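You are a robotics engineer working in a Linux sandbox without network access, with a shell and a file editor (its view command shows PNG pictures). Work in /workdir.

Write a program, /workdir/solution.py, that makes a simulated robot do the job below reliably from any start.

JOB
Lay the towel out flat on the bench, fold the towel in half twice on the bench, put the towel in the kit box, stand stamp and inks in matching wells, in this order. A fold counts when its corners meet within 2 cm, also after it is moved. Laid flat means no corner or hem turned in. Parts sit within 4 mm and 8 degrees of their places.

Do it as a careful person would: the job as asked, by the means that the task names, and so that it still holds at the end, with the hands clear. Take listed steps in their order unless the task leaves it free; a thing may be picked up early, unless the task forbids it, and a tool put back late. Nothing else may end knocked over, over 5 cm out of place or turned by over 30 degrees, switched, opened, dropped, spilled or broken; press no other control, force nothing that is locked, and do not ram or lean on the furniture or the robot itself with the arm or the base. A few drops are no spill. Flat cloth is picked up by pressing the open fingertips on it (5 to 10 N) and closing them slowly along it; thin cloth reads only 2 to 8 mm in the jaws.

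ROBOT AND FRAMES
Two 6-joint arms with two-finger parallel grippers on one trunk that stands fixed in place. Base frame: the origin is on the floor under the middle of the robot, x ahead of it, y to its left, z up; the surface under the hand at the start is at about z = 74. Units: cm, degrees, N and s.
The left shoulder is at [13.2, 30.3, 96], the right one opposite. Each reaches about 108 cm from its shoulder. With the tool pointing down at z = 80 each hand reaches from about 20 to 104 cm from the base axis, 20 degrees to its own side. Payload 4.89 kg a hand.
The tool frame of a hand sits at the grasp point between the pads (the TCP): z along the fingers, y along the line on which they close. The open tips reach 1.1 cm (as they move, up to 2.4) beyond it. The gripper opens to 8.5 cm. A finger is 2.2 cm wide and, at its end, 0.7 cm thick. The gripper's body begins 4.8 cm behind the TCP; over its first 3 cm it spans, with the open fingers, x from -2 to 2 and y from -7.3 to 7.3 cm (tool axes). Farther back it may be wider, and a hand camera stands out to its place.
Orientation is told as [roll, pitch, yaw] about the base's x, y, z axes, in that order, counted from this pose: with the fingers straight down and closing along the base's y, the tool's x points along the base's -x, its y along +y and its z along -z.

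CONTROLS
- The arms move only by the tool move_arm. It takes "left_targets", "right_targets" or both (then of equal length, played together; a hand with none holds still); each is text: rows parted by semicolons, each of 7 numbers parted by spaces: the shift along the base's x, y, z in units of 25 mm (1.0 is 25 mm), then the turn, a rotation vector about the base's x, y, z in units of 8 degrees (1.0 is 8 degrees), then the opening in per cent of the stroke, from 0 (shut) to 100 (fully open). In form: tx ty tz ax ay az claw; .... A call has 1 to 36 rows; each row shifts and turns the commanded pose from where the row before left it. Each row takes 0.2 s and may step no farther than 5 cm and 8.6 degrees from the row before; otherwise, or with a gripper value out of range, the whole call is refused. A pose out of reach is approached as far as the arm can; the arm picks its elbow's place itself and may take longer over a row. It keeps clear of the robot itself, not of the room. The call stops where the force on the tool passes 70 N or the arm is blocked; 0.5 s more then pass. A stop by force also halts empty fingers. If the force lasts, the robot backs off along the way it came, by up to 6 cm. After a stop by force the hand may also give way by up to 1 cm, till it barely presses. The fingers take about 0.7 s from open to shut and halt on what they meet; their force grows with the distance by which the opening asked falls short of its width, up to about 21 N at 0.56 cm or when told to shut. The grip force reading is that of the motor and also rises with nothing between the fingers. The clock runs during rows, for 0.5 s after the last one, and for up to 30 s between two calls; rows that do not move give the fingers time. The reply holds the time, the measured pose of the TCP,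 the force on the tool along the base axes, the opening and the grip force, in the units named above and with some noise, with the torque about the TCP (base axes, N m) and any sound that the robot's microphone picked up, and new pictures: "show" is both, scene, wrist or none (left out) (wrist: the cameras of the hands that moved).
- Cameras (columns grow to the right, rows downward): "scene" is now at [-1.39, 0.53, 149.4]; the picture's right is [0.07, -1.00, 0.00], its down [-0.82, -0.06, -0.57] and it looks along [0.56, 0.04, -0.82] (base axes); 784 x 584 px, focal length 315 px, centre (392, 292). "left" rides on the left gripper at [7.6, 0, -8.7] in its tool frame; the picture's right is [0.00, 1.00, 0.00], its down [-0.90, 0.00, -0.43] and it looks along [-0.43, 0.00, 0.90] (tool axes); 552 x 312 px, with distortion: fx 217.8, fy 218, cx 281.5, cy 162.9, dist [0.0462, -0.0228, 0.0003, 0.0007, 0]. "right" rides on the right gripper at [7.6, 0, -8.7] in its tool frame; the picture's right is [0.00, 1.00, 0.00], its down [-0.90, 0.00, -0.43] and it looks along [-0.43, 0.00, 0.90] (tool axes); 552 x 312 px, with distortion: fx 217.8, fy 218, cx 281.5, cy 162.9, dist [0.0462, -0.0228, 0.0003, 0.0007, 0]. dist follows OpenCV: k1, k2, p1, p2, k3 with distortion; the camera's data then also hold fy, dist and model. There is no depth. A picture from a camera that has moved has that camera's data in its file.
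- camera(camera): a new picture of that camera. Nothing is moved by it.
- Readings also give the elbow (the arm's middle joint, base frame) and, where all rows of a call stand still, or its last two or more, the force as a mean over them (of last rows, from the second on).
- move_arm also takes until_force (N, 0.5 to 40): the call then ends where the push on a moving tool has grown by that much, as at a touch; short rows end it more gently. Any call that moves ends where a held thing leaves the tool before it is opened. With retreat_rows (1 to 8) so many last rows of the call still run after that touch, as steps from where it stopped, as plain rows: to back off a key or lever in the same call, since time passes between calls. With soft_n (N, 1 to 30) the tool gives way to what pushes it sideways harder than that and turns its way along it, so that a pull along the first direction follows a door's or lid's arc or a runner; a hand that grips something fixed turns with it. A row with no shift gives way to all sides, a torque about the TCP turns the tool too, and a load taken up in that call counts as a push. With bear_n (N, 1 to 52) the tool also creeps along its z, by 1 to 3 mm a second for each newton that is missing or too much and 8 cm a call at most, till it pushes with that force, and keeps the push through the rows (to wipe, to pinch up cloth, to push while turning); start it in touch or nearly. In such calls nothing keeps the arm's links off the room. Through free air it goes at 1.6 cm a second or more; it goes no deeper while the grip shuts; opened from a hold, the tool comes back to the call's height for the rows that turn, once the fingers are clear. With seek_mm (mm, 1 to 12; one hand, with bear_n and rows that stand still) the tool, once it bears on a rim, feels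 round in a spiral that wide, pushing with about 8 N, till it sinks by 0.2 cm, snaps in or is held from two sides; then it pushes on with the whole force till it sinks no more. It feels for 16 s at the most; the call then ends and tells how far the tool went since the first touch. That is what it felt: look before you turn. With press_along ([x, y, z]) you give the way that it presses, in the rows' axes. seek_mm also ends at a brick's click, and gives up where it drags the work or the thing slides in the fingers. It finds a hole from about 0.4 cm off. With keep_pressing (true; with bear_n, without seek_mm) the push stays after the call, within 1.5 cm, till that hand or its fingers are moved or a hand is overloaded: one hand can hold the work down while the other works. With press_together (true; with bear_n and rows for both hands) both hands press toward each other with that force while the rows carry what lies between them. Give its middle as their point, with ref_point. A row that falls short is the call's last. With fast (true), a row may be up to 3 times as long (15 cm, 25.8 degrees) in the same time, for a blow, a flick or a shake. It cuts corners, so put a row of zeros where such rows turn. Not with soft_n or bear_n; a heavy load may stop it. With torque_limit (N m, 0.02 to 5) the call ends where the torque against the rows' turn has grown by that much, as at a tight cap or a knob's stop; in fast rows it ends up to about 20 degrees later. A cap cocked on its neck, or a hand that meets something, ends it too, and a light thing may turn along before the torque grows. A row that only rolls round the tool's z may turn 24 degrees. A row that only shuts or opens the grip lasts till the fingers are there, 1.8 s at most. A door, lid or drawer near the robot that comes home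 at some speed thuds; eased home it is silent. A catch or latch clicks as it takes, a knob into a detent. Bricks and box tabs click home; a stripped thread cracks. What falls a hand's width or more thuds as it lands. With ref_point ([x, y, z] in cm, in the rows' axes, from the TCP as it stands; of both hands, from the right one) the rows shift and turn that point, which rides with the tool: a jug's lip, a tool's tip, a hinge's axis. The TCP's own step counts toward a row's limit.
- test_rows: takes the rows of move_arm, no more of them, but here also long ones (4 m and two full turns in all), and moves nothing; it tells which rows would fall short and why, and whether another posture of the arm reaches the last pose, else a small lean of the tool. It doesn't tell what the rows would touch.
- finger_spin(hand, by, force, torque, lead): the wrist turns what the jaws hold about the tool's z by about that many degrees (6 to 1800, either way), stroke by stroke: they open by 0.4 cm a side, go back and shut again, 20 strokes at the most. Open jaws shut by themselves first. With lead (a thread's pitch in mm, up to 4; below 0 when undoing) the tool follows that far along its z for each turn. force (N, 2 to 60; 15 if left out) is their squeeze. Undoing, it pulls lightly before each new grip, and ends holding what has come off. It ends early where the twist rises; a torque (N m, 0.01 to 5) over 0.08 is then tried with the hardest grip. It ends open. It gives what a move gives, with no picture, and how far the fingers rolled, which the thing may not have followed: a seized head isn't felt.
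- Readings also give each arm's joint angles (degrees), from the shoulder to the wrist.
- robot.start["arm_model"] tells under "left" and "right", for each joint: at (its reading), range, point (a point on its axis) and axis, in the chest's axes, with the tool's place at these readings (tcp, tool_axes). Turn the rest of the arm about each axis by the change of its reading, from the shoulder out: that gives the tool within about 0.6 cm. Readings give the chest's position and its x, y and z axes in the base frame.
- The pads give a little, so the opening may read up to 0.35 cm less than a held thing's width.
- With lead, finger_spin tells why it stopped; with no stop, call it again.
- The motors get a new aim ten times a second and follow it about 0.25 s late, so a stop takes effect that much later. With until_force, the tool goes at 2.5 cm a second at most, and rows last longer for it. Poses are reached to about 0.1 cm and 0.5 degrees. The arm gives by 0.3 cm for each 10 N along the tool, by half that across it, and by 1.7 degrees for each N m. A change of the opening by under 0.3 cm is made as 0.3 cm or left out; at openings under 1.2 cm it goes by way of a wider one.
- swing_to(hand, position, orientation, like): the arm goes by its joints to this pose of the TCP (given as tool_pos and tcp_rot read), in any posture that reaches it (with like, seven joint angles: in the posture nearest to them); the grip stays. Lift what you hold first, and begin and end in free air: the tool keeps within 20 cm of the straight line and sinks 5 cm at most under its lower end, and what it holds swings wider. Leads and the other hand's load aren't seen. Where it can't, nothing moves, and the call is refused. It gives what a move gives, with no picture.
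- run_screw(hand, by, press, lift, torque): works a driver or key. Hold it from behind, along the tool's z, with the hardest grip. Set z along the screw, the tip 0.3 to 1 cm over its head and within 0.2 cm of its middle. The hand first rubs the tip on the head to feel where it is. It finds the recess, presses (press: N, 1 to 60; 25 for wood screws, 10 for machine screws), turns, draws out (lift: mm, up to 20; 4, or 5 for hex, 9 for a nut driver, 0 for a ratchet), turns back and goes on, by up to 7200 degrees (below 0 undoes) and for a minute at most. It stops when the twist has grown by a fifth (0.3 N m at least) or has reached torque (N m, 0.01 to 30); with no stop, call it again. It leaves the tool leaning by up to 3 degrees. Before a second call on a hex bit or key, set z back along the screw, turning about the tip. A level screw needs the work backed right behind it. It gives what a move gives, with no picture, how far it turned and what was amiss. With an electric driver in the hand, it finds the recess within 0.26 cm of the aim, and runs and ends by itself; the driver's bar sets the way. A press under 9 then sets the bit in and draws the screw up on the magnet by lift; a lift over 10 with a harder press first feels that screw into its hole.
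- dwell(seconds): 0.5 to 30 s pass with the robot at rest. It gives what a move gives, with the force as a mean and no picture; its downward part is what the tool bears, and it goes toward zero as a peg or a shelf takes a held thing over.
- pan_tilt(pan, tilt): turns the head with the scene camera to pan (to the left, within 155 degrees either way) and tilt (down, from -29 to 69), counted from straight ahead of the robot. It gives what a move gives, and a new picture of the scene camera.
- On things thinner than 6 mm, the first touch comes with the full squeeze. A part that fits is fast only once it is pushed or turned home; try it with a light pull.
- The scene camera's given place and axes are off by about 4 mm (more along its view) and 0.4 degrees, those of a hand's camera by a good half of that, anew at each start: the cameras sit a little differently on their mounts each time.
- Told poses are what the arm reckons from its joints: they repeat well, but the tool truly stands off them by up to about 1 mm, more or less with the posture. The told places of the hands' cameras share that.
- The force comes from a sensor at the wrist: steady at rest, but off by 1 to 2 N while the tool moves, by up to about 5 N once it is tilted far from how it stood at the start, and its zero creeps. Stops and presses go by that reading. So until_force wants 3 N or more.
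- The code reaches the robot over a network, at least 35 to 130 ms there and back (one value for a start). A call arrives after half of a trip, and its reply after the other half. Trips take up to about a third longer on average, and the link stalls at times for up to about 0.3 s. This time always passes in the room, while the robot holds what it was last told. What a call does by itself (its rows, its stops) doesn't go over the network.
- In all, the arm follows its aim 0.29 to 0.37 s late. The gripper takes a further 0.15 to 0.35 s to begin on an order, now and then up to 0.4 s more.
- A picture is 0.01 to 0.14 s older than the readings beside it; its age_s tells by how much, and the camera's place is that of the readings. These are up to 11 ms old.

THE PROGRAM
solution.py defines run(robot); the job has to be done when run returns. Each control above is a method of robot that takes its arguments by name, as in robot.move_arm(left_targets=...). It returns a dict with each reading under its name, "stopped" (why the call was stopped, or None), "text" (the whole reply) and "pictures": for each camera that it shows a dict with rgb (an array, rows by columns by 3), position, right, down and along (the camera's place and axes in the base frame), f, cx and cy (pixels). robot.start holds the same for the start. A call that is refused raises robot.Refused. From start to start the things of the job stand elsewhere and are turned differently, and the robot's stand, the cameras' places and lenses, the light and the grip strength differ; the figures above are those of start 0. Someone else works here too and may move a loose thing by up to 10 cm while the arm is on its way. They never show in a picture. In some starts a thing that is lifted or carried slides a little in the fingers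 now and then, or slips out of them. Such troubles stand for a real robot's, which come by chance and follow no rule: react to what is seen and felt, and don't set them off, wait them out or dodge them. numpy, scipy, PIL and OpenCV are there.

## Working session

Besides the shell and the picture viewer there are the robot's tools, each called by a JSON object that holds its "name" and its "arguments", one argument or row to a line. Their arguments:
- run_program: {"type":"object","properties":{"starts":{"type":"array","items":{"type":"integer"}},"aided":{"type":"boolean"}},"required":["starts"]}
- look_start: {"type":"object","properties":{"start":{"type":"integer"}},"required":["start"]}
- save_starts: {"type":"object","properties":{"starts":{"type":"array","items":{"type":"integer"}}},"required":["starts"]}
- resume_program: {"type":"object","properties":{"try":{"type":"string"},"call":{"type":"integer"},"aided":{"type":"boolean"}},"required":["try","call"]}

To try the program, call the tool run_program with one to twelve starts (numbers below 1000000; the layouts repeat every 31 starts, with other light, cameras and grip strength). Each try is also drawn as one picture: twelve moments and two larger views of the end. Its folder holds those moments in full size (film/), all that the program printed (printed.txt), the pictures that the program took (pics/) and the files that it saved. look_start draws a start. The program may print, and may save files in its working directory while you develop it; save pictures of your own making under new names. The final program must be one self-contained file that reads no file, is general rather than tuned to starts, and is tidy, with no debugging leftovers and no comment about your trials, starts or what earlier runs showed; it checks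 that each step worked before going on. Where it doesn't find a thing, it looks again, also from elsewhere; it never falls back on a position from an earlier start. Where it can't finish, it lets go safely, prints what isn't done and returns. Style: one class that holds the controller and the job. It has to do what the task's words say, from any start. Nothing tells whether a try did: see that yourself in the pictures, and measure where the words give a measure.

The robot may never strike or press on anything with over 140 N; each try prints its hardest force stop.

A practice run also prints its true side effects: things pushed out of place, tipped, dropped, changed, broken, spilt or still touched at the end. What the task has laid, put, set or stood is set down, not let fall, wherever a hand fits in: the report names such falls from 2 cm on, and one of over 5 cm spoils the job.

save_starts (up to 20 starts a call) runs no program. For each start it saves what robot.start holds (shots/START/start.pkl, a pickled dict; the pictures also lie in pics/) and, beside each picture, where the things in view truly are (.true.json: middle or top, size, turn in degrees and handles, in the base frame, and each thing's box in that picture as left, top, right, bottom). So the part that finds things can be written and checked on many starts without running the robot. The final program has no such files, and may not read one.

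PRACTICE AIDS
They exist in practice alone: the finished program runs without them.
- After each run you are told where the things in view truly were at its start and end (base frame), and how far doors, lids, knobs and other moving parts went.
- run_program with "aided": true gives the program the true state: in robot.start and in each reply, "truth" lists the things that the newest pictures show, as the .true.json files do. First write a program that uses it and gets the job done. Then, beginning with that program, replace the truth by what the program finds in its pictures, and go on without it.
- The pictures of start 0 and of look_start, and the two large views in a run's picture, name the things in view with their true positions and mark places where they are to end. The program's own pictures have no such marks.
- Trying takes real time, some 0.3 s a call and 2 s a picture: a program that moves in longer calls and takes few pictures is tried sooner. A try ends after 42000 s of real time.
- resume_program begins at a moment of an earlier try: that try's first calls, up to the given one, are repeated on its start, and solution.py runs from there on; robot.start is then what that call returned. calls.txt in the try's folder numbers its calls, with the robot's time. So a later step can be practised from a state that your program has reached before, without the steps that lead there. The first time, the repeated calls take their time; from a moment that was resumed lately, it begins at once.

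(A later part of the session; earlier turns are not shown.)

```bash
cd /workdir; ls; wc -l src/*; cp -r src tmp/src_044 2>/dev/null; cat src/00_head.py src/10_arm.py
```

```text
__pycache__
dev
pics
runs
shots
solution.py
src
start0
tmp
   141 src/00_head.py
   284 src/10_arm.py
   165 src/20_see.py
   204 src/30_survey.py
   193 src/40_towel_see.py
   389 src/50_towel_hold.py
   133 src/55_smooth.py
   169 src/60_fold.py
   190 src/70_parts.py
  1868 total
"""Lay a towel flat, fold it twice, put it in the kit box, then seat the stamp and the inks.

Units are cm, degrees and N, in the base frame.  A hand's pose is six numbers: the point where
its shut fingertips meet, its yaw, and its lean (a level vector toward which the fingers point,
as long as the angle by which they leave the vertical).
"""
from itertools import combinations, permutations, product
from types import SimpleNamespace

import cv2
import numpy as np
from scipy import ndimage
from scipy.spatial.transform import Rotation

HANDS = ("left", "right")
SIDE = {"left": 1.0, "right": -1.0}
OTHER = {"left": "right", "right": "left"}
NEAR, FAR = -1, 1               # the towel's two long sides, and the ways toward them

BENCH_Z = 74.0
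STROKE = 8.5                    # widest opening of the jaws
TIP = 2.4                       # from the TCP to the shut fingertips
CAMERA_MOUNT = (-7.6, 0.0, 8.7 + TIP)   # a hand's camera, from its fingertips
FINGERTIP_HALVES = (0.9, 0.5)   # of the end face of the shut fingers
WRIST_RANGE = 168.0
MAX_LEAN = 42.0                 # at the bench; with more, the forearm comes down on things
ARM_GAP = 3.5                   # least room between the two arms
ROOM = (15.0, 135.0, -105.0, 115.0)     # x and y bounds of the bench map
WOOD = np.array([1.17, 1.0, 0.815])     # the bench's colour in a balanced picture
WOOD_WARMTH = 0.35

TOWEL_LONG, TOWEL_SHORT = 47.3, 34.4
TOWEL_AREA = TOWEL_LONG * TOWEL_SHORT
TOWEL_DIAGONAL = float(np.hypot(TOWEL_LONG, TOWEL_SHORT))
PAD_LONG, PAD_SHORT = TOWEL_LONG / 2, TOWEL_SHORT / 2      # the towel, folded twice
LAYER = 0.1                     # thickness of the cloth under a fingertip
FIRM = 0.135                    # jaws narrower than this hold cloth by its very edge
DOUBLED = 0.225                 # jaws wider than this hold more than one layer
OUTLINE_STEP = 0.2
RIM = np.array([(a, b) for a in np.linspace(-0.5, 0.5, 11) for b in np.linspace(-0.5, 0.5, 9)
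                if 0.5 in (abs(a), abs(b))])        # points round a unit square
BITES = (2.6, 3.0, 3.8, 4.8)    # how much of a corner a pinch takes in, try after try
TRAIL_WIDTHS = (7, 10, 13, 14, 14, 12, 10, 8, 6)    # room beside a trailed towel, tail to head
SWEEP = ((-2.5, -0.7), (-8.5, -8.7), (-11.5, -12.7))    # quickly, so that a free hem lands trailing
KINK = 1.5                      # length of the tip that a pinch may fold over
SCOOP_ROWS = (3, 2, 1, 2, 2, 3, 2, 1, 2)
FOLD_DRAG = {FAR: 0.0, NEAR: 15.0}      # how far the towel is drawn nearer as this side is lifted
FOLD_RISE = {FAR: ((0.14, 7.5), (0.33, 13.0), (0.45, 13.8)),    # share of the way, and height
             NEAR: ((0.38, 9.0), (0.26, 15.5), (0.40, 14.5))}
FOLD_TOP = ((0.56, 12.5),)
FOLD_FALL = ((0.68, 11.0), (0.78, 9.3), (0.93, 4.8), (0.98, 1.8), (1.0, 1.2))
FOLD_SLANT = 52.0               # between a laid corner and the way of the fold
INSET = 2.15                    # of a pinch from both edges at a corner
CREASE_BITES = (4.5, 5.2, 5.8)

WELL_PITCH, STAMP_PITCH = 5.4, 5.8
WELL_Z = BENCH_Z + 2.3          # top of the insert that holds the wells
RING_RADIUS = 2.47
CAP_RADIUS = 1.8
POT_HEIGHT = 4.9
STAMP_SIDE, BLOCK_HEIGHT, STAMP_HEIGHT = 3.8, 2.7, 6.3
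KNOB_RADIUS = 1.28
TRAY_Z = BENCH_Z + 0.5          # floor of the tray, and of the box
BOX_HALF, BOX_DEPTH = 14.5, 3.1
BAY_HALVES = np.array([13.8, 10.5])     # of the box's compartment for the towel
INKS = ("red", "yellow", "green", "blue")
PART_HEIGHT = {"stamp": STAMP_HEIGHT, **dict.fromkeys(INKS, POT_HEIGHT)}
GRIP_HEIGHT = {"stamp": BLOCK_HEIGHT, **dict.fromkeys(INKS, 2.4)}    # fingertips above a part's foot


class KitJob:
    """Controls the two arms and carries out the job."""

    def __init__(self, robot):
        self.robot = robot
        self.state = dict(robot.start)
        self.opening = {hand: self.state[hand + "_grip_width"] for hand in HANDS}
        self.arms = {hand: self.measure_arm(robot.start["arm_model"][hand]) for hand in HANDS}
        self.mount_error = {"left": np.zeros(3), "right": np.zeros(3), "scene": np.zeros(3)}
        self.wood_seen = {camera: [] for camera in self.mount_error}
        self.bench = None
        self.box = None
        self.parts = {}
        self.done = []
        self.site = None
        self.towel_near = None
        self.misses = []
        self.laid = []

    # ------------------------------------------------------------------ small geometry

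    @staticmethod
    def changed(record, **fields):
        return SimpleNamespace(**{**vars(record), **fields})

    @staticmethod
    def unit(vector):
        vector = np.asarray(vector, float)
        return vector / np.maximum(np.linalg.norm(vector, axis=-1, keepdims=True), 1e-9)

    @staticmethod
    def heading(vector):
        return float(np.degrees(np.arctan2(vector[1], vector[0])))

    @staticmethod
    def toward(degrees):
        return np.array([np.cos(np.radians(degrees)), np.sin(np.radians(degrees))])

    @staticmethod
    def leftward(vector):
        return np.array([-vector[1], vector[0]])

    @staticmethod
    def wrap(degrees, period=360.0):
        return (degrees + period / 2) % period - period / 2

    @staticmethod
    def gap(a, b):
        return float(np.linalg.norm(np.asarray(a)[:2] - np.asarray(b)[:2]))

    @staticmethod
    def at(point, z, yaw, lean=(0.0, 0.0)):
        return np.array([point[0], point[1], z, yaw, lean[0], lean[1]], float)

    @staticmethod
    def shifted(pose, by=(0.0, 0.0), z=None):
        pose = np.array(pose, float)
        pose[:2] += by
        if z is not None:
            pose[2] = z
        return pose

    @staticmethod
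    def raised(pose, by):
        return pose + [0, 0, by, 0, 0, 0]

    def arc(self, first, last, profile):
        """Poses between two others, each given by its share of the way and its height."""
        return [self.shifted(first + share * (last - first), z=BENCH_Z + height)
                for share, height in profile]

    # ------------------------------------------------------------------ arm model

    def measure_arm(self, model):
        """Link lengths and offsets of one arm, from the robot's own description."""
        points = np.array(model["point"]) + self.state["chest position"]
        normal = np.array(model["axis"][1])
        base, shoulder, _, elbow, wrist, _, flange = points

        def in_plane(vector):
            return np.linalg.norm(vector - normal * (vector @ normal))

        tcp = np.array(model["tcp"]) + self.state["chest position"]
        knuckle = (flange - wrist) @ model["axis"][5]
        return SimpleNamespace(
            base=base, upper=in_plane(elbow - shoulder), fore=in_plane(wrist - elbow),
            offset=(points[5] - base) @ normal, knuckle=abs(knuckle),
            hand=abs((tcp - wrist) @ model["axis"][6]) + TIP)

    @staticmethod
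    def turn_of(pose):
        lean = Rotation.from_rotvec([pose[5], -pose[4], 0.0], degrees=True)
        return lean * Rotation.from_euler("z", pose[3], degrees=True)

    def fingers_of(self, pose):
        angle = np.radians(np.hypot(pose[4], pose[5]))
        return np.append(np.sin(angle) * self.unit(pose[4:6]), -np.cos(angle))

    def pose(self, hand):
        """The hand's present pose, with its yaw counted the way that the wrist can turn."""
        turn = Rotation.from_euler("xyz", self.state[hand + "_tcp_rot"], degrees=True)
        fingers = turn.apply([0.0, 0.0, -1.0])
        lean = np.degrees(np.arccos(np.clip(-fingers[2], -1, 1))) * self.unit(fingers[:2])
        tip = np.array(self.state[hand + "_tool_pos"]) + TIP * fingers
        pose = self.at(tip, tip[2], 0.0, lean)
        pose[3] = (self.turn_of(pose).inv() * turn).as_rotvec(degrees=True)[2]
        return self.unwound(hand, pose)

    def unwound(self, hand, pose):
        joints = self.posture(hand, pose)
        about = joints.bearing + joints.twist
        return self.at(pose, pose[2], about + self.wrap(pose[3] - about), pose[4:6])

    def posture(self, hand, pose):
        """Where the arm's joints are for a pose, and how much reach it has to spare."""
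        arm = self.arms[hand]
        fingers = self.fingers_of(pose)
        knuckle = pose[:3] - arm.hand * fingers
        out = (knuckle - arm.base)[:2]
        skew = np.arcsin(np.clip(arm.offset / np.linalg.norm(out), -1, 1))
        bearing = self.heading(out) - np.degrees(skew)
        ahead = np.append(self.toward(bearing), 0.0)
        normal = np.append(self.toward(bearing + 90), 0.0)
        forward = self.unit(np.cross(fingers, normal))
        corner = knuckle - arm.knuckle * forward
        wrist = corner - arm.offset * normal
        span = np.linalg.norm(wrist - arm.base)
        cosine = (arm.upper ** 2 + span ** 2 - arm.fore ** 2) / (2 * arm.upper * span)
        rise = np.arctan2(wrist[2] - arm.base[2], (wrist - arm.base) @ ahead)
        rise += np.arccos(np.clip(cosine, -1, 1))
        elbow = arm.base + arm.upper * (np.cos(rise) * ahead + [0.0, 0.0, np.sin(rise)])
        return SimpleNamespace(bearing=bearing, spare=arm.upper + arm.fore - span, elbow=elbow,
                               wrist=wrist, corner=corner, knuckle=knuckle,
                               inboard=arm.offset * normal,
                               cramped=span < 25 or (wrist - arm.base) @ ahead < 15,
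                               twist=-self.heading(self.turn_of(pose).inv().apply(forward)))

    def reachable(self, hand, pose):
        return self.posture(hand, pose).spare >= 0.7

    def comfortable(self, hand, pose, spare=1.2):
        """Whether the arm takes a pose with room to spare, in its joints and from the wall."""
        joints = self.posture(hand, pose)
        return (joints.spare >= spare and abs(joints.twist) < WRIST_RANGE and not joints.cramped
                and not self.overhang(hand, pose))

    def overhang(self, hand, pose):
        """By how much a hand is too near the bench's far edge, where a wall may stand."""
        if self.bench is None or pose[:2] @ self.bench.back < self.bench.depth - 35:
            return 0.0
        joints = self.posture(hand, pose)
        bulges = pose[:3] + self.turn_of(pose).apply([CAMERA_MOUNT, (0, 3, 8), (0, -3, 8)])
        bulges = np.vstack([bulges, joints.knuckle, joints.corner])
        return max((bulges[:, :2] @ self.bench.back).max() + 6.0 - self.bench.depth, 0.0)

    def allowed(self, hand, pose):
        """The nearest pose that is within reach and clear of the wall."""
        pose = self.leaned(hand, pose)
        excess = self.overhang(hand, pose)
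        return self.shifted(pose, -excess * self.bench.back) if excess else pose

    def leaned(self, hand, pose, way=None):
        """The pose, leaning just as far as the arm needs (outward unless told), else drawn in."""
        if self.reachable(hand, pose):
            return pose
        outward = self.unit(pose[:2] - self.arms[hand].base[:2])
        way = outward if way is None else way
        along, most = pose[4:6] @ way, np.clip(MAX_LEAN + pose[2] - BENCH_Z - 2, MAX_LEAN, 76)
        room = max(np.sqrt(max(along ** 2 + most ** 2 - pose[4:6] @ pose[4:6], 0)) - along, 0)

        def eased(amount):
            inward, lean = -max(amount - room, 0) * outward, min(amount, room) * way
            return pose + [*inward, 0, 0, *lean]

        low, high = 0.0, room + 30
        for _ in range(9):
            middle = (low + high) / 2
            low, high = (low, middle) if self.reachable(hand, eased(middle)) else (middle, high)
        return eased(high)

    def body(self, hand, pose, opening):
        """Spheres (x, y, z, radius) that cover the arm and its hand."""
        joints, base = self.posture(hand, pose), self.arms[hand].base
        turn = self.turn_of(pose)
        camera_side, closing, back = turn.apply([[-1, 0, 0], [0, 1, 0], [0, 0, 1]])
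        tip, inboard = pose[:3], joints.inboard
        limbs = [(base + inboard, joints.elbow + inboard, 7.5),
                 (joints.elbow + inboard, joints.elbow, 7.5),
                 (joints.elbow, joints.wrist, 5.0),
                 (joints.wrist - 0.1 * inboard, joints.corner, 5.0),
                 (1.2 * joints.corner - 0.2 * joints.knuckle, joints.knuckle, 4.7),
                 (joints.knuckle + 2 * back, tip + 11 * back, 4.7),
                 (tip + 11.5 * back - 2.5 * camera_side, tip + 12 * back + 8 * camera_side, 3.0)]
        for sign in (-1, 1):
            root = tip + 8 * back + sign * (2.5 + 0.3 * opening) * closing
            limbs.append((tip + back + sign * opening / 2 * closing, root, 2.2))
        spheres = []
        for start, end, radius in limbs:
            count = int(np.linalg.norm(end - start) / (0.6 * radius)) + 2
            spheres += [[*centre, radius] for centre in np.linspace(start, end, count)]
        return np.array(spheres)

    def headroom(self, pose, opening):
        """How far a hand, apart from its fingertips, stays above the bench and what is on it."""
        half = opening / 2
        outline = [(1.1, half + 1.3, 3.0), (2.0, half + 3.0, 5.0), (2.0, 6.4 + 0.22 * half, 8.5),
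                   (4.3, 2.5, 11.0)]
        points = [(a * x, b * y, z) for x, y, z in outline for a in (-1, 1) for b in (-1, 1)]
        points += [(x, y, z) for x, z in ((-5.5, 10.0), (-9.8, 11.0)) for y in (-2.4, 2.4)]
        points = pose[:3] + self.turn_of(pose).apply(points)
        floor = np.select([self.depth_in_bay(points) > 1, self.depth_in_box(points) > -1,
                           self.clearance(points) < 1],
                          [TRAY_Z, TRAY_Z + BOX_DEPTH, TRAY_Z + STAMP_HEIGHT], BENCH_Z)
        return float((points[:, 2] - floor).min())

    def room_between(self, poses, opening=4.0):
        """The clear distance between the two arms at these poses."""
        return self.apart(*(self.body(hand, poses[hand], opening) for hand in HANDS))

    @staticmethod
    def apart(first, second):
        distance = np.linalg.norm(first[:, None, :3] - second[None, :, :3], axis=2)
        return float((distance - first[:, None, 3] - second[None, :, 3]).min())

    def cheapest(self, options, opening):
        """Of each hand's options (a pose and a cost), the best that keep the arms apart, or None."""
        for choice in sorted(product(*options.values()), key=lambda both: sum(o.cost for o in both)):
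            for hand, option in zip(options, choice):
                if not hasattr(option, "body"):
                    option.body = self.body(hand, option.pose, opening)
            if len(choice) == 1 or self.apart(choice[0].body, choice[1].body) > ARM_GAP:
                return dict(zip(options, choice))
        return None

    # ------------------------------------------------------------------ motion

    def call(self, control, **arguments):
        reply = getattr(self.robot, control)(**arguments)
        self.state.update(reply)
        return reply

    def send(self, rows, **options):
        targets = {hand + "_targets": "; ".join(" ".join(f"{value:.4f}" for value in row)
                                                for row in own) for hand, own in rows.items()}
        return self.call("move_arm", **targets, **options)

    def rows_along(self, hand, poses):
        turns = Rotation.concatenate([self.turn_of(pose) for pose in poses])
        tcp = poses[:, :3] - TIP * turns.apply([0.0, 0.0, -1.0])
        steps = (turns[1:] * turns[:-1].inv()).as_rotvec(degrees=True)
        claw = np.full(len(steps), np.clip(100 * self.opening[hand] / STROKE, 0, 100))
        return np.column_stack([np.diff(tcp, axis=0) / 2.5, steps / 8, claw])

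    def timed(self, paths, step, ease):
        """Turn waypoints into one pose a row, in step for both hands and smoothed over `ease`."""
        routes = {}
        for hand, waypoints in paths.items():
            stops = [self.pose(hand)]
            stops += [self.unwound(hand, self.allowed(hand, pose)) for pose in waypoints]
            legs = [np.linspace(a, b, 13)[1:] for a, b in zip(stops, stops[1:])]
            routes[hand] = np.array(stops[:1] + [self.allowed(hand, p) for p in np.vstack(legs)])
        effort = 1e-6
        for hand, route in routes.items():
            rows = self.rows_along(hand, route)
            effort = np.maximum(effort, np.linalg.norm(rows[:, :3], axis=1) * 2.5 / step)
            effort = np.maximum(effort, np.linalg.norm(rows[:, 3:6], axis=1))
        clock = np.concatenate([[0.0], np.cumsum(effort)])
        ticks = np.linspace(0.0, clock[-1], int(np.ceil(clock[-1])) + 1)
        ticks = np.pad(ticks, ease - 1, mode="edge")
        window = np.ones(ease) / ease
        return {hand: np.column_stack([np.convolve(np.interp(ticks, clock, column), window, "valid")
                                       for column in route.T]) for hand, route in routes.items()}

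    def move(self, paths, step=4.5, ease=2, opening=None, **options):
        """Lead each hand through its waypoints.  True if nothing stopped it and it got there."""
        if opening is not None:
            self.opening.update({hand: opening for hand in paths})
        routes = self.timed(paths, step, ease)
        for first in range(0, len(next(iter(routes.values()))) - 1, 35):
            rows = {}
            for hand, route in routes.items():
                part = route[first + 1:first + 36]
                part = part + np.outer(np.linspace(1, 0, len(part) + 1)[1:],
                                       self.pose(hand) - route[first])
                rows[hand] = self.rows_along(hand, np.vstack([self.pose(hand), part, part[-1]]))
            try:
                if self.send(rows, **options)["stopped"]:
                    return False
            except self.robot.Refused:
                return False
        return all(np.linalg.norm(self.pose(hand)[:3] - route[-1, :3]) < 1.5
                   for hand, route in routes.items())

    def play(self, paths, counts, **options):
        """Lead each hand through its waypoints in one call, with so many rows to each."""
        clock, rows = np.cumsum([0, *counts]), {}
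        for hand, path in paths.items():
            columns = [np.interp(range(clock[-1] + 1), clock, column)
                       for column in np.vstack([self.pose(hand), path]).T]
            rows[hand] = self.rows_along(hand, np.column_stack(columns))
        return self.send(rows, **options)

    def go(self, paths, **options):
        """A move that has to arrive."""
        if not self.move(paths, **options):
            raise RuntimeError(self.state["stopped"] or "a hand did not get to its place")

    def set_jaws(self, hands, opening):
        self.opening.update({hand: opening for hand in hands})
        self.send({hand: [[0, 0, 0, 0, 0, 0, 100 * opening / STROKE]] for hand in hands})

    def width(self, hand):
        return self.state[hand + "_grip_width"]

    def risen(self, hand, z):
        """The hand's pose, upright and at least this high."""
        pose = self.pose(hand)
        return self.at(pose, max(pose[2], z), pose[3])

    def travel(self, goals, over=BENCH_Z + 12, **options):
        """Take empty hands to their goals, high enough to pass over all that is on the bench."""
        def paths():
            return {hand: [self.risen(hand, over), self.shifted(goal, z=max(goal[2], over)), goal]
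                    for hand, goal in goals.items()}

        if len(goals) == 1:
            self.make_way(*paths().popitem())
        if not self.move(paths(), **options):
            if self.state["stopped"]:
                raise RuntimeError(self.state["stopped"])
            self.park(*(hand for hand in HANDS if hand not in self.holding()))
            self.go(paths(), **options)

    def make_way(self, hand, waypoints):
        """Park the idle arm if it stands in the way of the working one."""
        idle, stops = OTHER[hand], [self.pose(hand), *waypoints]
        poses = np.vstack([np.linspace(a, b, 5) for a, b in zip(stops, stops[1:])])
        room = min(self.room_between({hand: self.leaned(hand, pose), idle: self.pose(idle)}, STROKE)
                   for pose in poses)
        if room < 6 and idle not in self.holding():
            self.park(idle)

    def parked(self, hand):
        aside = 14.0 if hand == "left" else 4.0
        return self.at(self.arms[hand].base[:2] + [42.0, aside], BENCH_Z + 26, 0.0)

    def park(self, *hands):
        self.go({hand: [self.risen(hand, BENCH_Z + 14), self.parked(hand)] for hand in hands})

    def workable(self, hand, pose, opening):
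        """Whether a hand can take a pose over the bench while the other one is parked."""
        poses = {hand: pose, OTHER[hand]: self.parked(OTHER[hand])}
        return (self.comfortable(hand, pose, 0.7) and self.headroom(pose, opening) > 0.5
                and self.room_between(poses) > ARM_GAP)
```

```bash
cd /workdir; cat src/60_fold.py src/55_smooth.py
```

```text
    # ------------------------------------------------------------------ folding

    def inspect(self, long, short, tolerance):
        """The outline of the folded towel, which has to be a clean rectangle of this size."""
        shape = self.find_towel(20 + 0.68 * long)
        if min(max(self.misfit(shape, *size)) for size in permutations((long, short))) > tolerance:
            raise RuntimeError("the towel's corners don't meet")
        return shape

    def fold_lengthwise(self, shape):
        """Bring one long hem over onto the other, taut.  Gives the side on which both then lie."""
        corners, side = self.corners_of(shape), self.held_side(shape)
        grips, goals = self.plan_pair(corners[side], -side), corners[-side]
        if grips is None:
            raise RuntimeError("the towel's corners are out of reach")
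        grips = self.take(grips)
        self.carry({hand: [self.shifted(self.pose(hand), 2 * goal.ahead, BENCH_Z + 5.5)]
                    for hand, goal in goals.items()}, step=2.0)
        span = self.tauten(TOWEL_LONG + 0.5, dict.fromkeys(HANDS, 0.5))
        curled = max(HANDS, key=self.width)
        askew = -SIDE[curled] * max(span - TOWEL_LONG + 2 * INSET, 0) / 2

        def follow(profile):
            left = self.unit(goals["left"].point - goals["right"].point)
            ahead, paths = side * self.leftward(left), {}
            for hand, grip in grips.items():
                inset = INSET - 0.6 * (hand == curled)
                place = ((goals["left"].point + goals["right"].point) / 2 - inset * ahead
                         + (askew + SIDE[hand] * span / 2) * left)
                out = self.toward(self.heading(ahead) - side * SIDE[hand] * FOLD_SLANT)
                yaw = grip.last_yaw + self.wrap(self.heading(out) + 90 - grip.last_yaw, 180)
                last = self.laying_pose(hand, place, BENCH_Z + 1.2, yaw, out)
                paths[hand] = [self.at(place - (1 - share) * (TOWEL_SHORT - 2 * INSET) * ahead, BENCH_Z + height,
                                       yaw if share > 0.6 else yaw + (1 - share) * (grip.pose[3] - yaw),
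                                       last[4:6] * (share > 0.6)) for share, height in profile]
            self.carry(paths, step=2.0)

        for goal in goals.values():
            goal.point = goal.point - FOLD_DRAG[side] * self.site.ahead
        for profile in (FOLD_RISE[side] + FOLD_TOP, FOLD_TOP):
            follow(profile)
            for hand, goal in goals.items():
                seen = self.same_tip(self.silhouette([self.picture(hand)], goal.point, 11, 0.07), goal, 7.0)
                goal.point = seen.point + 0.5 * goal.size * goal.out
        follow(FOLD_FALL)
        self.release_corners(grips["left"].tip.hem)
        self.towel_near = np.mean([goal.point - PAD_SHORT / 2 * goal.ahead for goal in goals.values()], axis=0)
        self.lay_out(goals.values(), 2)
        return -side

    def edge_grip(self, hand, point, out, bite, thickness):
        """A grip on an edge of the folded towel; or None."""
        pose = self.stance(hand, point - (bite - 0.8) / 2 * out, out, bite + 0.8,
                           self.roll_over(thickness, bite + 0.8))
        if pose is None:
            return None
        return SimpleNamespace(hand=hand, pose=pose, out=out, bite=bite, thickness=thickness,
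                               anchor=point - bite * out)

    def take_edge(self, grip, least):
        """Pinch an edge.  If the jaws hold less than this, smooth it out again and give False."""
        self.pinch({grip.hand: grip}, grip.thickness)
        if self.width(grip.hand) > least:
            return True
        self.lift([grip.hand], -3.5, step=0.4, ease=1, until_force=3.5)
        self.stroke({grip.hand: grip.out}, 7.0, 4, (0, 8, 5))
        self.lift([grip.hand], 9)
        return False

    def crosswise_plans(self, shape, hems, bite):
        """The ways for one hand to take either end of the strip over to the other end."""
        corners = self.corners_of(shape)
        ends = {end: (corners[NEAR][end].point + corners[FAR][end].point) / 2 for end in HANDS}
        for hand, end in product(HANDS, HANDS):
            moving, stack = corners[hems][end], corners[hems][OTHER[end]]
            out = self.unit(ends[end] - ends[OTHER[end]])
            grip = self.edge_grip(hand, moving.point - self.wing * moving.ahead, out, bite, 2 * LAYER)
            if grip is None:
                continue
            middle = stack.point - (self.wing - 0.2) * stack.ahead
            goal = middle + bite * out
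            last = self.laying_pose(hand, goal, BENCH_Z + 1.8, grip.pose[3], -out)
            path = [self.at((grip.anchor + goal) / 2, BENCH_Z + PAD_LONG - bite + 1.4, last[3]),
                    self.at(goal + 3.1 * out, BENCH_Z + 6.5, last[3], last[4:6] / 2), last]
            if self.gap(last, goal) < 0.1 and all(self.workable(hand, pose, 1.6)
                                                  for pose in (grip.pose, last)):
                cost = np.hypot(*grip.pose[4:6]) + np.linalg.norm(last[4:6] - 35 * out)
                edges = [SimpleNamespace(point=ends[OTHER[end]] - 2 * stack.ahead, out=-out),
                         SimpleNamespace(point=stack.point - stack.ahead, out=-out)]
                yield SimpleNamespace(grip=grip, path=path, edges=edges, cost=cost)

    def fold_crosswise(self, hems, tolerance):
        """Fold the strip end over end.  Gives the heading of the new crease from the middle."""
        for bite in (4.8, 5.4, 4.4):
            shape = self.inspect(TOWEL_LONG, PAD_SHORT, tolerance)
            plan = min(self.crosswise_plans(shape, hems, bite), key=lambda plan: plan.cost, default=None)
            if plan and self.take_edge(plan.grip, 0.235):
                hand, out = plan.grip.hand, plan.grip.out
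                self.make_way(hand, plan.path)
                self.carry({hand: plan.path[:1]}, step=2.0, ease=3)
                self.carry({hand: plan.path[1:]}, step=1.5, ease=3)
                self.release({hand: -out}, draw=5.5)
                self.towel_near = shape.centre - PAD_LONG / 2 * out
                self.lay_out(plan.edges, 4)
                return self.heading(out)
        raise RuntimeError("the end of the folded towel could not be pinched")

    # ------------------------------------------------------------------ into the box

    def box_towel(self, heading, tolerance):
        """Take the folded towel by its crease, which lies roughly this way, and lay it in the bay."""
        for bite in CREASE_BITES:
            self.find_box()
            self.mark_obstacles()
            corners = self.box_round(self.inspect(PAD_LONG, PAD_SHORT, tolerance)).corners
            middle = corners.mean(axis=0)
            crease = max((corners + np.roll(corners, 1, axis=0)) / 2, key=self.toward(heading).dot)
            plan = self.plan_entry(crease, self.unit(crease - middle), bite)
            if plan and self.take_edge(plan.grip, DOUBLED):
                return self.draw_in(plan, tolerance)
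        raise RuntimeError("the folded towel could not be picked up")

    def plan_entry(self, crease, out, bite):
        """A grip on the crease, and the poses behind the box and in its bay; or None."""
        inward = -self.box.along * np.sign(self.box.along @ self.box.bay)
        goal = self.box.bay + (PAD_LONG / 2 - bite) * inward
        turn, plans = self.wrap(self.heading(inward) - self.heading(out)), []
        grips = [self.edge_grip(hand, crease, out, bite, 4 * LAYER) for hand in HANDS]
        for grip, slope in product(filter(None, grips), (25, 15, 5, -5)):
            last = self.at(goal, TRAY_Z + 1.5, grip.pose[3] + turn, -slope * inward)
            behind = self.at(self.box.bay - (BOX_HALF + 6) * inward, BENCH_Z + 1.3, last[3])
            if self.workable(grip.hand, last, 1.6):
                cost = np.hypot(*grip.pose[4:6]) + np.hypot(*self.leaned(grip.hand, behind)[4:6]) - slope / 2
                plans.append(SimpleNamespace(grip=grip, behind=behind, last=last, inward=inward, cost=cost))
        return min(plans, key=lambda plan: plan.cost, default=None)

    def way_round(self, grip, start, last):
        """A pose by way of which the held towel slides clear of other things."""
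        spread = RIM * [PAD_LONG - grip.bite, PAD_SHORT] - [(PAD_LONG - grip.bite) / 2, 0]
        rim = (spread @ [1, 1j]) * (grip.out @ [1, 1j])

        def cost(via):
            poses = np.vstack([np.linspace(start, via, 9)[1:], np.linspace(via, last, 9)[1:]])
            swept = (poses[:, :2] @ [[1], [1j]]) + rim * np.exp(1j * np.radians(poses[:, 3:4] - start[3]))
            room = self.elbow_room(np.dstack([swept.real, swept.imag])).min(axis=1)
            return (self.gap(start, via) + self.gap(via, last) + (np.maximum(4.5 - room, 0) ** 2).sum()
                    + max(self.gap(via, self.arms[grip.hand].base) - 92, 0))

        return min((self.at(start[:2] + by, last[2], yaw) for by in product(range(-12, 37, 4), range(-36, 13, 4))
                    for yaw in np.linspace(start[3], last[3], 4)), key=cost)

    def draw_in(self, plan, tolerance):
        """Slide the towel behind the box and draw it over the wall; hanging would shift its layers."""
        hand, inward = plan.grip.hand, plan.inward
        slid = [self.way_round(plan.grip, self.pose(hand), plan.behind), plan.behind]
        drawn = [self.shifted(plan.behind, 3 * inward, BENCH_Z + 6.5),
                 self.at(plan.last[:2] - 3 * inward, BENCH_Z + 5, plan.last[3]), plan.last]
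        self.make_way(hand, slid + drawn)
        self.carry({hand: slid}, step=1.5, ease=3)
        self.carry({hand: drawn}, step=1.5, ease=3)
        self.release({hand: inward}, draw=2.0)
        self.lay_out([SimpleNamespace(point=self.box.bay + (PAD_LONG / 2 - 0.5) * inward, out=inward)], 4)
        self.towel_near = self.box.bay
        self.find_box()
        shape = self.inspect(PAD_LONG, PAD_SHORT, tolerance + 1.5)
        if self.depth_in_bay(shape.outline).min() < -1.0:
            raise RuntimeError("the towel hangs over the wall of the box")


    # ------------------------------------------------------------------ smoothing

    def smooth_out(self, shape, tolerance):
        """Scoop out turned edges while that helps.  Gives the outline, and whether it is flat."""
        if not self.well_placed(shape) and self.slide(shape):
            shape = self.find_towel()
        self.lay_out(filter(self.was_laid, self.corners_of(shape)[self.held_side(shape)].values()), 1)
        before = np.inf
        while True:
            shape = self.scan(shape)
            if not self.lies_open(shape):
                return shape, False
            flaws = [flaw for flaw in self.flaws_of(shape) if flaw.size > 0.9]
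            total = sum(flaw.size for flaw in flaws)
            if not flaws or total > 0.8 * before:
                return shape, all(flaw.size < tolerance for flaw in flaws)
            self.scoop(flaws, 1)
            before = total

    def held_side(self, shape):
        """The side of the open towel whose corners were held last."""
        return NEAR if any(map(self.was_laid, self.corners_of(shape)[NEAR].values())) else FAR

    def well_placed(self, shape):
        """Whether an open towel lies clear on the bench, with room for the hands at its corners."""
        room = min(self.clearance(shape.outline).min(), self.on_bench(shape.outline).min() - 1)
        return self.gap(shape.centre, self.site.centre) < 1.5 or (
            room > 1.0 and all(self.plan_pair(pair, -side) for side, pair in self.corners_of(shape).items()))

    def flaws_of(self, shape):
        """Where an open towel's corners and sides should end, which way, and how much they lack."""
        box = self.box_round(shape)
        lacks = np.maximum(np.tile([TOWEL_SHORT, TOWEL_LONG], 2) - box.sides - 0.6, 0)
        for i, (corner, size) in enumerate(zip(box.corners, box.missing)):
            along = self.unit(box.corners[i - 3] - corner)
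            out = -self.leftward(along)
            crease = shape.outline[np.linalg.norm(shape.outline - corner, axis=1) < 1.1 * size + 0.1]
            yield SimpleNamespace(point=corner, size=size,
                                  out=self.unit(corner - crease.mean(axis=0) + 0.3 * (out - along)))
            way, notch = ((shape.outline - corner) @ np.column_stack([along, -out])).T
            lack = np.interp(way, [0, box.sides[i]], [lacks[i - 1], lacks[i - 3]])
            ends = np.linspace(5, box.sides[i] - 5, 3 + i % 2)
            for first, last in zip(ends, ends[1:]):
                own = (way > first) & (way < last) & (notch < 12)
                worst = np.argmax(np.where(own, notch - 0.05 * abs(way - (first + last) / 2), -np.inf))
                yield SimpleNamespace(point=corner + way[worst] * along + lack[worst] * out, out=out,
                                      size=0.85 * (notch[worst] + lack[worst]))

    def pressings(self, hand, points):
        """The ways for the shut fingertips to go from point to point on the bench without turning."""
        now, heading = self.pose(hand)[3], self.heading(points[1] - points[0])
        lean = 1.05 * max((self.leaned(hand, self.at(point, BENCH_Z + 2, 0.0))[4:6] for point in points),
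                          key=np.linalg.norm)
        floor = TRAY_Z if self.depth_in_bay(points[0]) > 0 else BENCH_Z
        for turn in (-90, 90, 0, 180):
            pose = self.unwound(hand, self.at(points[0], floor, heading + turn, lean))
            pose[2] += abs(self.turn_of(pose).as_matrix()[2, :2]) @ FINGERTIP_HALVES
            last = self.shifted(pose, points[1] - points[0])
            if all(self.comfortable(hand, end, 0.4) and self.headroom(end, 0.0) > 0.6
                   for end in (pose, last)):
                yield SimpleNamespace(pose=pose, last=last,
                                      cost=(turn % 180 == 0) + abs(pose[3] - now) / 300)

    def hover(self, stands, height):
        self.travel({hand: self.raised(stand.pose, height) for hand, stand in stands.items()},
                    over=BENCH_Z + 8, opening=0.0)

    def lay_out(self, edges, layers):
        """Lay down edges that stand up where they were just held."""
        self.scoop([SimpleNamespace(point=edge.point, out=edge.out, size=2.4) for edge in edges], layers, 2)

    def scoop(self, flaws, layers, passes=None):
        """Share flaws out between the hands, and work on two at a time where there is room."""
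        queues = {hand: [] for hand in HANDS}
        for flaw in flaws:
            line = flaw.point - np.outer([2 * flaw.size + 3.0, 1.0], flaw.out)
            leftish = (flaw.point - self.site.centre) @ self.site.left > 0
            for hand in HANDS if leftish else HANDS[::-1]:
                stands = list(self.pressings(hand, line)) if self.footing(line) > 1.2 else []
                for stand in stands:
                    stand.body = np.vstack([self.body(hand, end, 0.0) for end in (stand.pose, stand.last)])
                if stands:
                    queues[hand].append((flaw, stands))
                    break
        while any(queues.values()):
            options = {hand: queue[0][1] for hand, queue in queues.items() if queue}
            stands = self.cheapest(options, 0.0) or self.cheapest(dict([options.popitem()]), 0.0)
            self.scoop_at(stands, {hand: queues[hand].pop(0)[0] for hand in stands}, layers, passes)

    def scoop_at(self, stands, flaws, layers, passes):
        """Feel the cloth's height, then go for each flap's free edge from ever nearer its crease."""
        self.hover(stands, 1.2)
        self.play({hand: [self.pose(hand)] for hand in stands}, [4], bear_n=4, press_along=[0, 0, -1])
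        ends = {hand: self.shifted(stand.last, z=self.pose(hand)[2]) for hand, stand in stands.items()}
        largest = max(flaw.size for flaw in flaws.values())
        wide = passes or (largest > KINK + 0.3) * 2 * min(round(0.7 + 0.7 * largest), 4)
        for most, count in ((np.inf, wide), (KINK, 4)):
            for shares in np.linspace(1, 0, count).reshape(-1, 2):
                self.play({hand: np.vstack([self.scoop_path(ends[hand], flaw.out, min(flaw.size + 0.2, most),
                                                            share, layers) for share in shares])
                           for hand, flaw in flaws.items()}, 2 * SCOOP_ROWS)

    def scoop_path(self, end, out, flap, share, layers):
        """One pass: down behind a flap's edge, a little way on, up with it, over, and down on it.

        The finger never drags under load, which would stretch the cloth or shift the towel.
        """
        low, edge = LAYER * layers + 0.15, flap - 0.4 + 1.2 * share * flap
        backs = [edge + 0.9] * 3 + [edge, edge - 0.45 * flap, 0.6 * flap - 0.5] + [0.5 * flap - 0.8] * 3
        heights = [flap + 1.2, low, low, low, low + 0.55 * flap - 0.15, low + 0.3 * flap, 0, 0, flap + 1.2]
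        return [self.shifted(end, -max(back, 0) * out, end[2] + height)
                for back, height in zip(np.minimum.accumulate(backs), heights)]

    def slide(self, shape):
        """Press on both ends of the open towel and slide it onto the site.  False if it can't."""
        corners = self.box_round(shape).corners
        middle, left = corners.mean(axis=0), self.unit([1, 1, -1, -1] @ corners)
        leading = np.sign((self.site.centre - middle) @ self.site.ahead)
        for lead, half in product((9 * leading, 0, -9 * leading), (18, 13)):
            places = {hand: [middle - lead * self.leftward(left) + SIDE[hand] * half * left,
                             self.on_site(lead, SIDE[hand] * half)] for hand in HANDS}
            stands = self.cheapest({hand: list(self.pressings(hand, places[hand])) for hand in HANDS}, 0.0)
            if stands:
                self.hover(stands, 0.9)
                self.play({hand: self.pose(hand) + np.outer([0, 1, 1], stand.last - stand.pose)
                           for hand, stand in stands.items()}, [4, 13, 1], bear_n=4, press_along=[0, 0, -1])
                self.lift(HANDS, 7)
                self.laid = [self.on_site(*np.array([-self.leftward(left), left]) @ (place - middle))
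                             for place in self.laid]
                self.towel_near = self.site.centre
                return True
        return False
```

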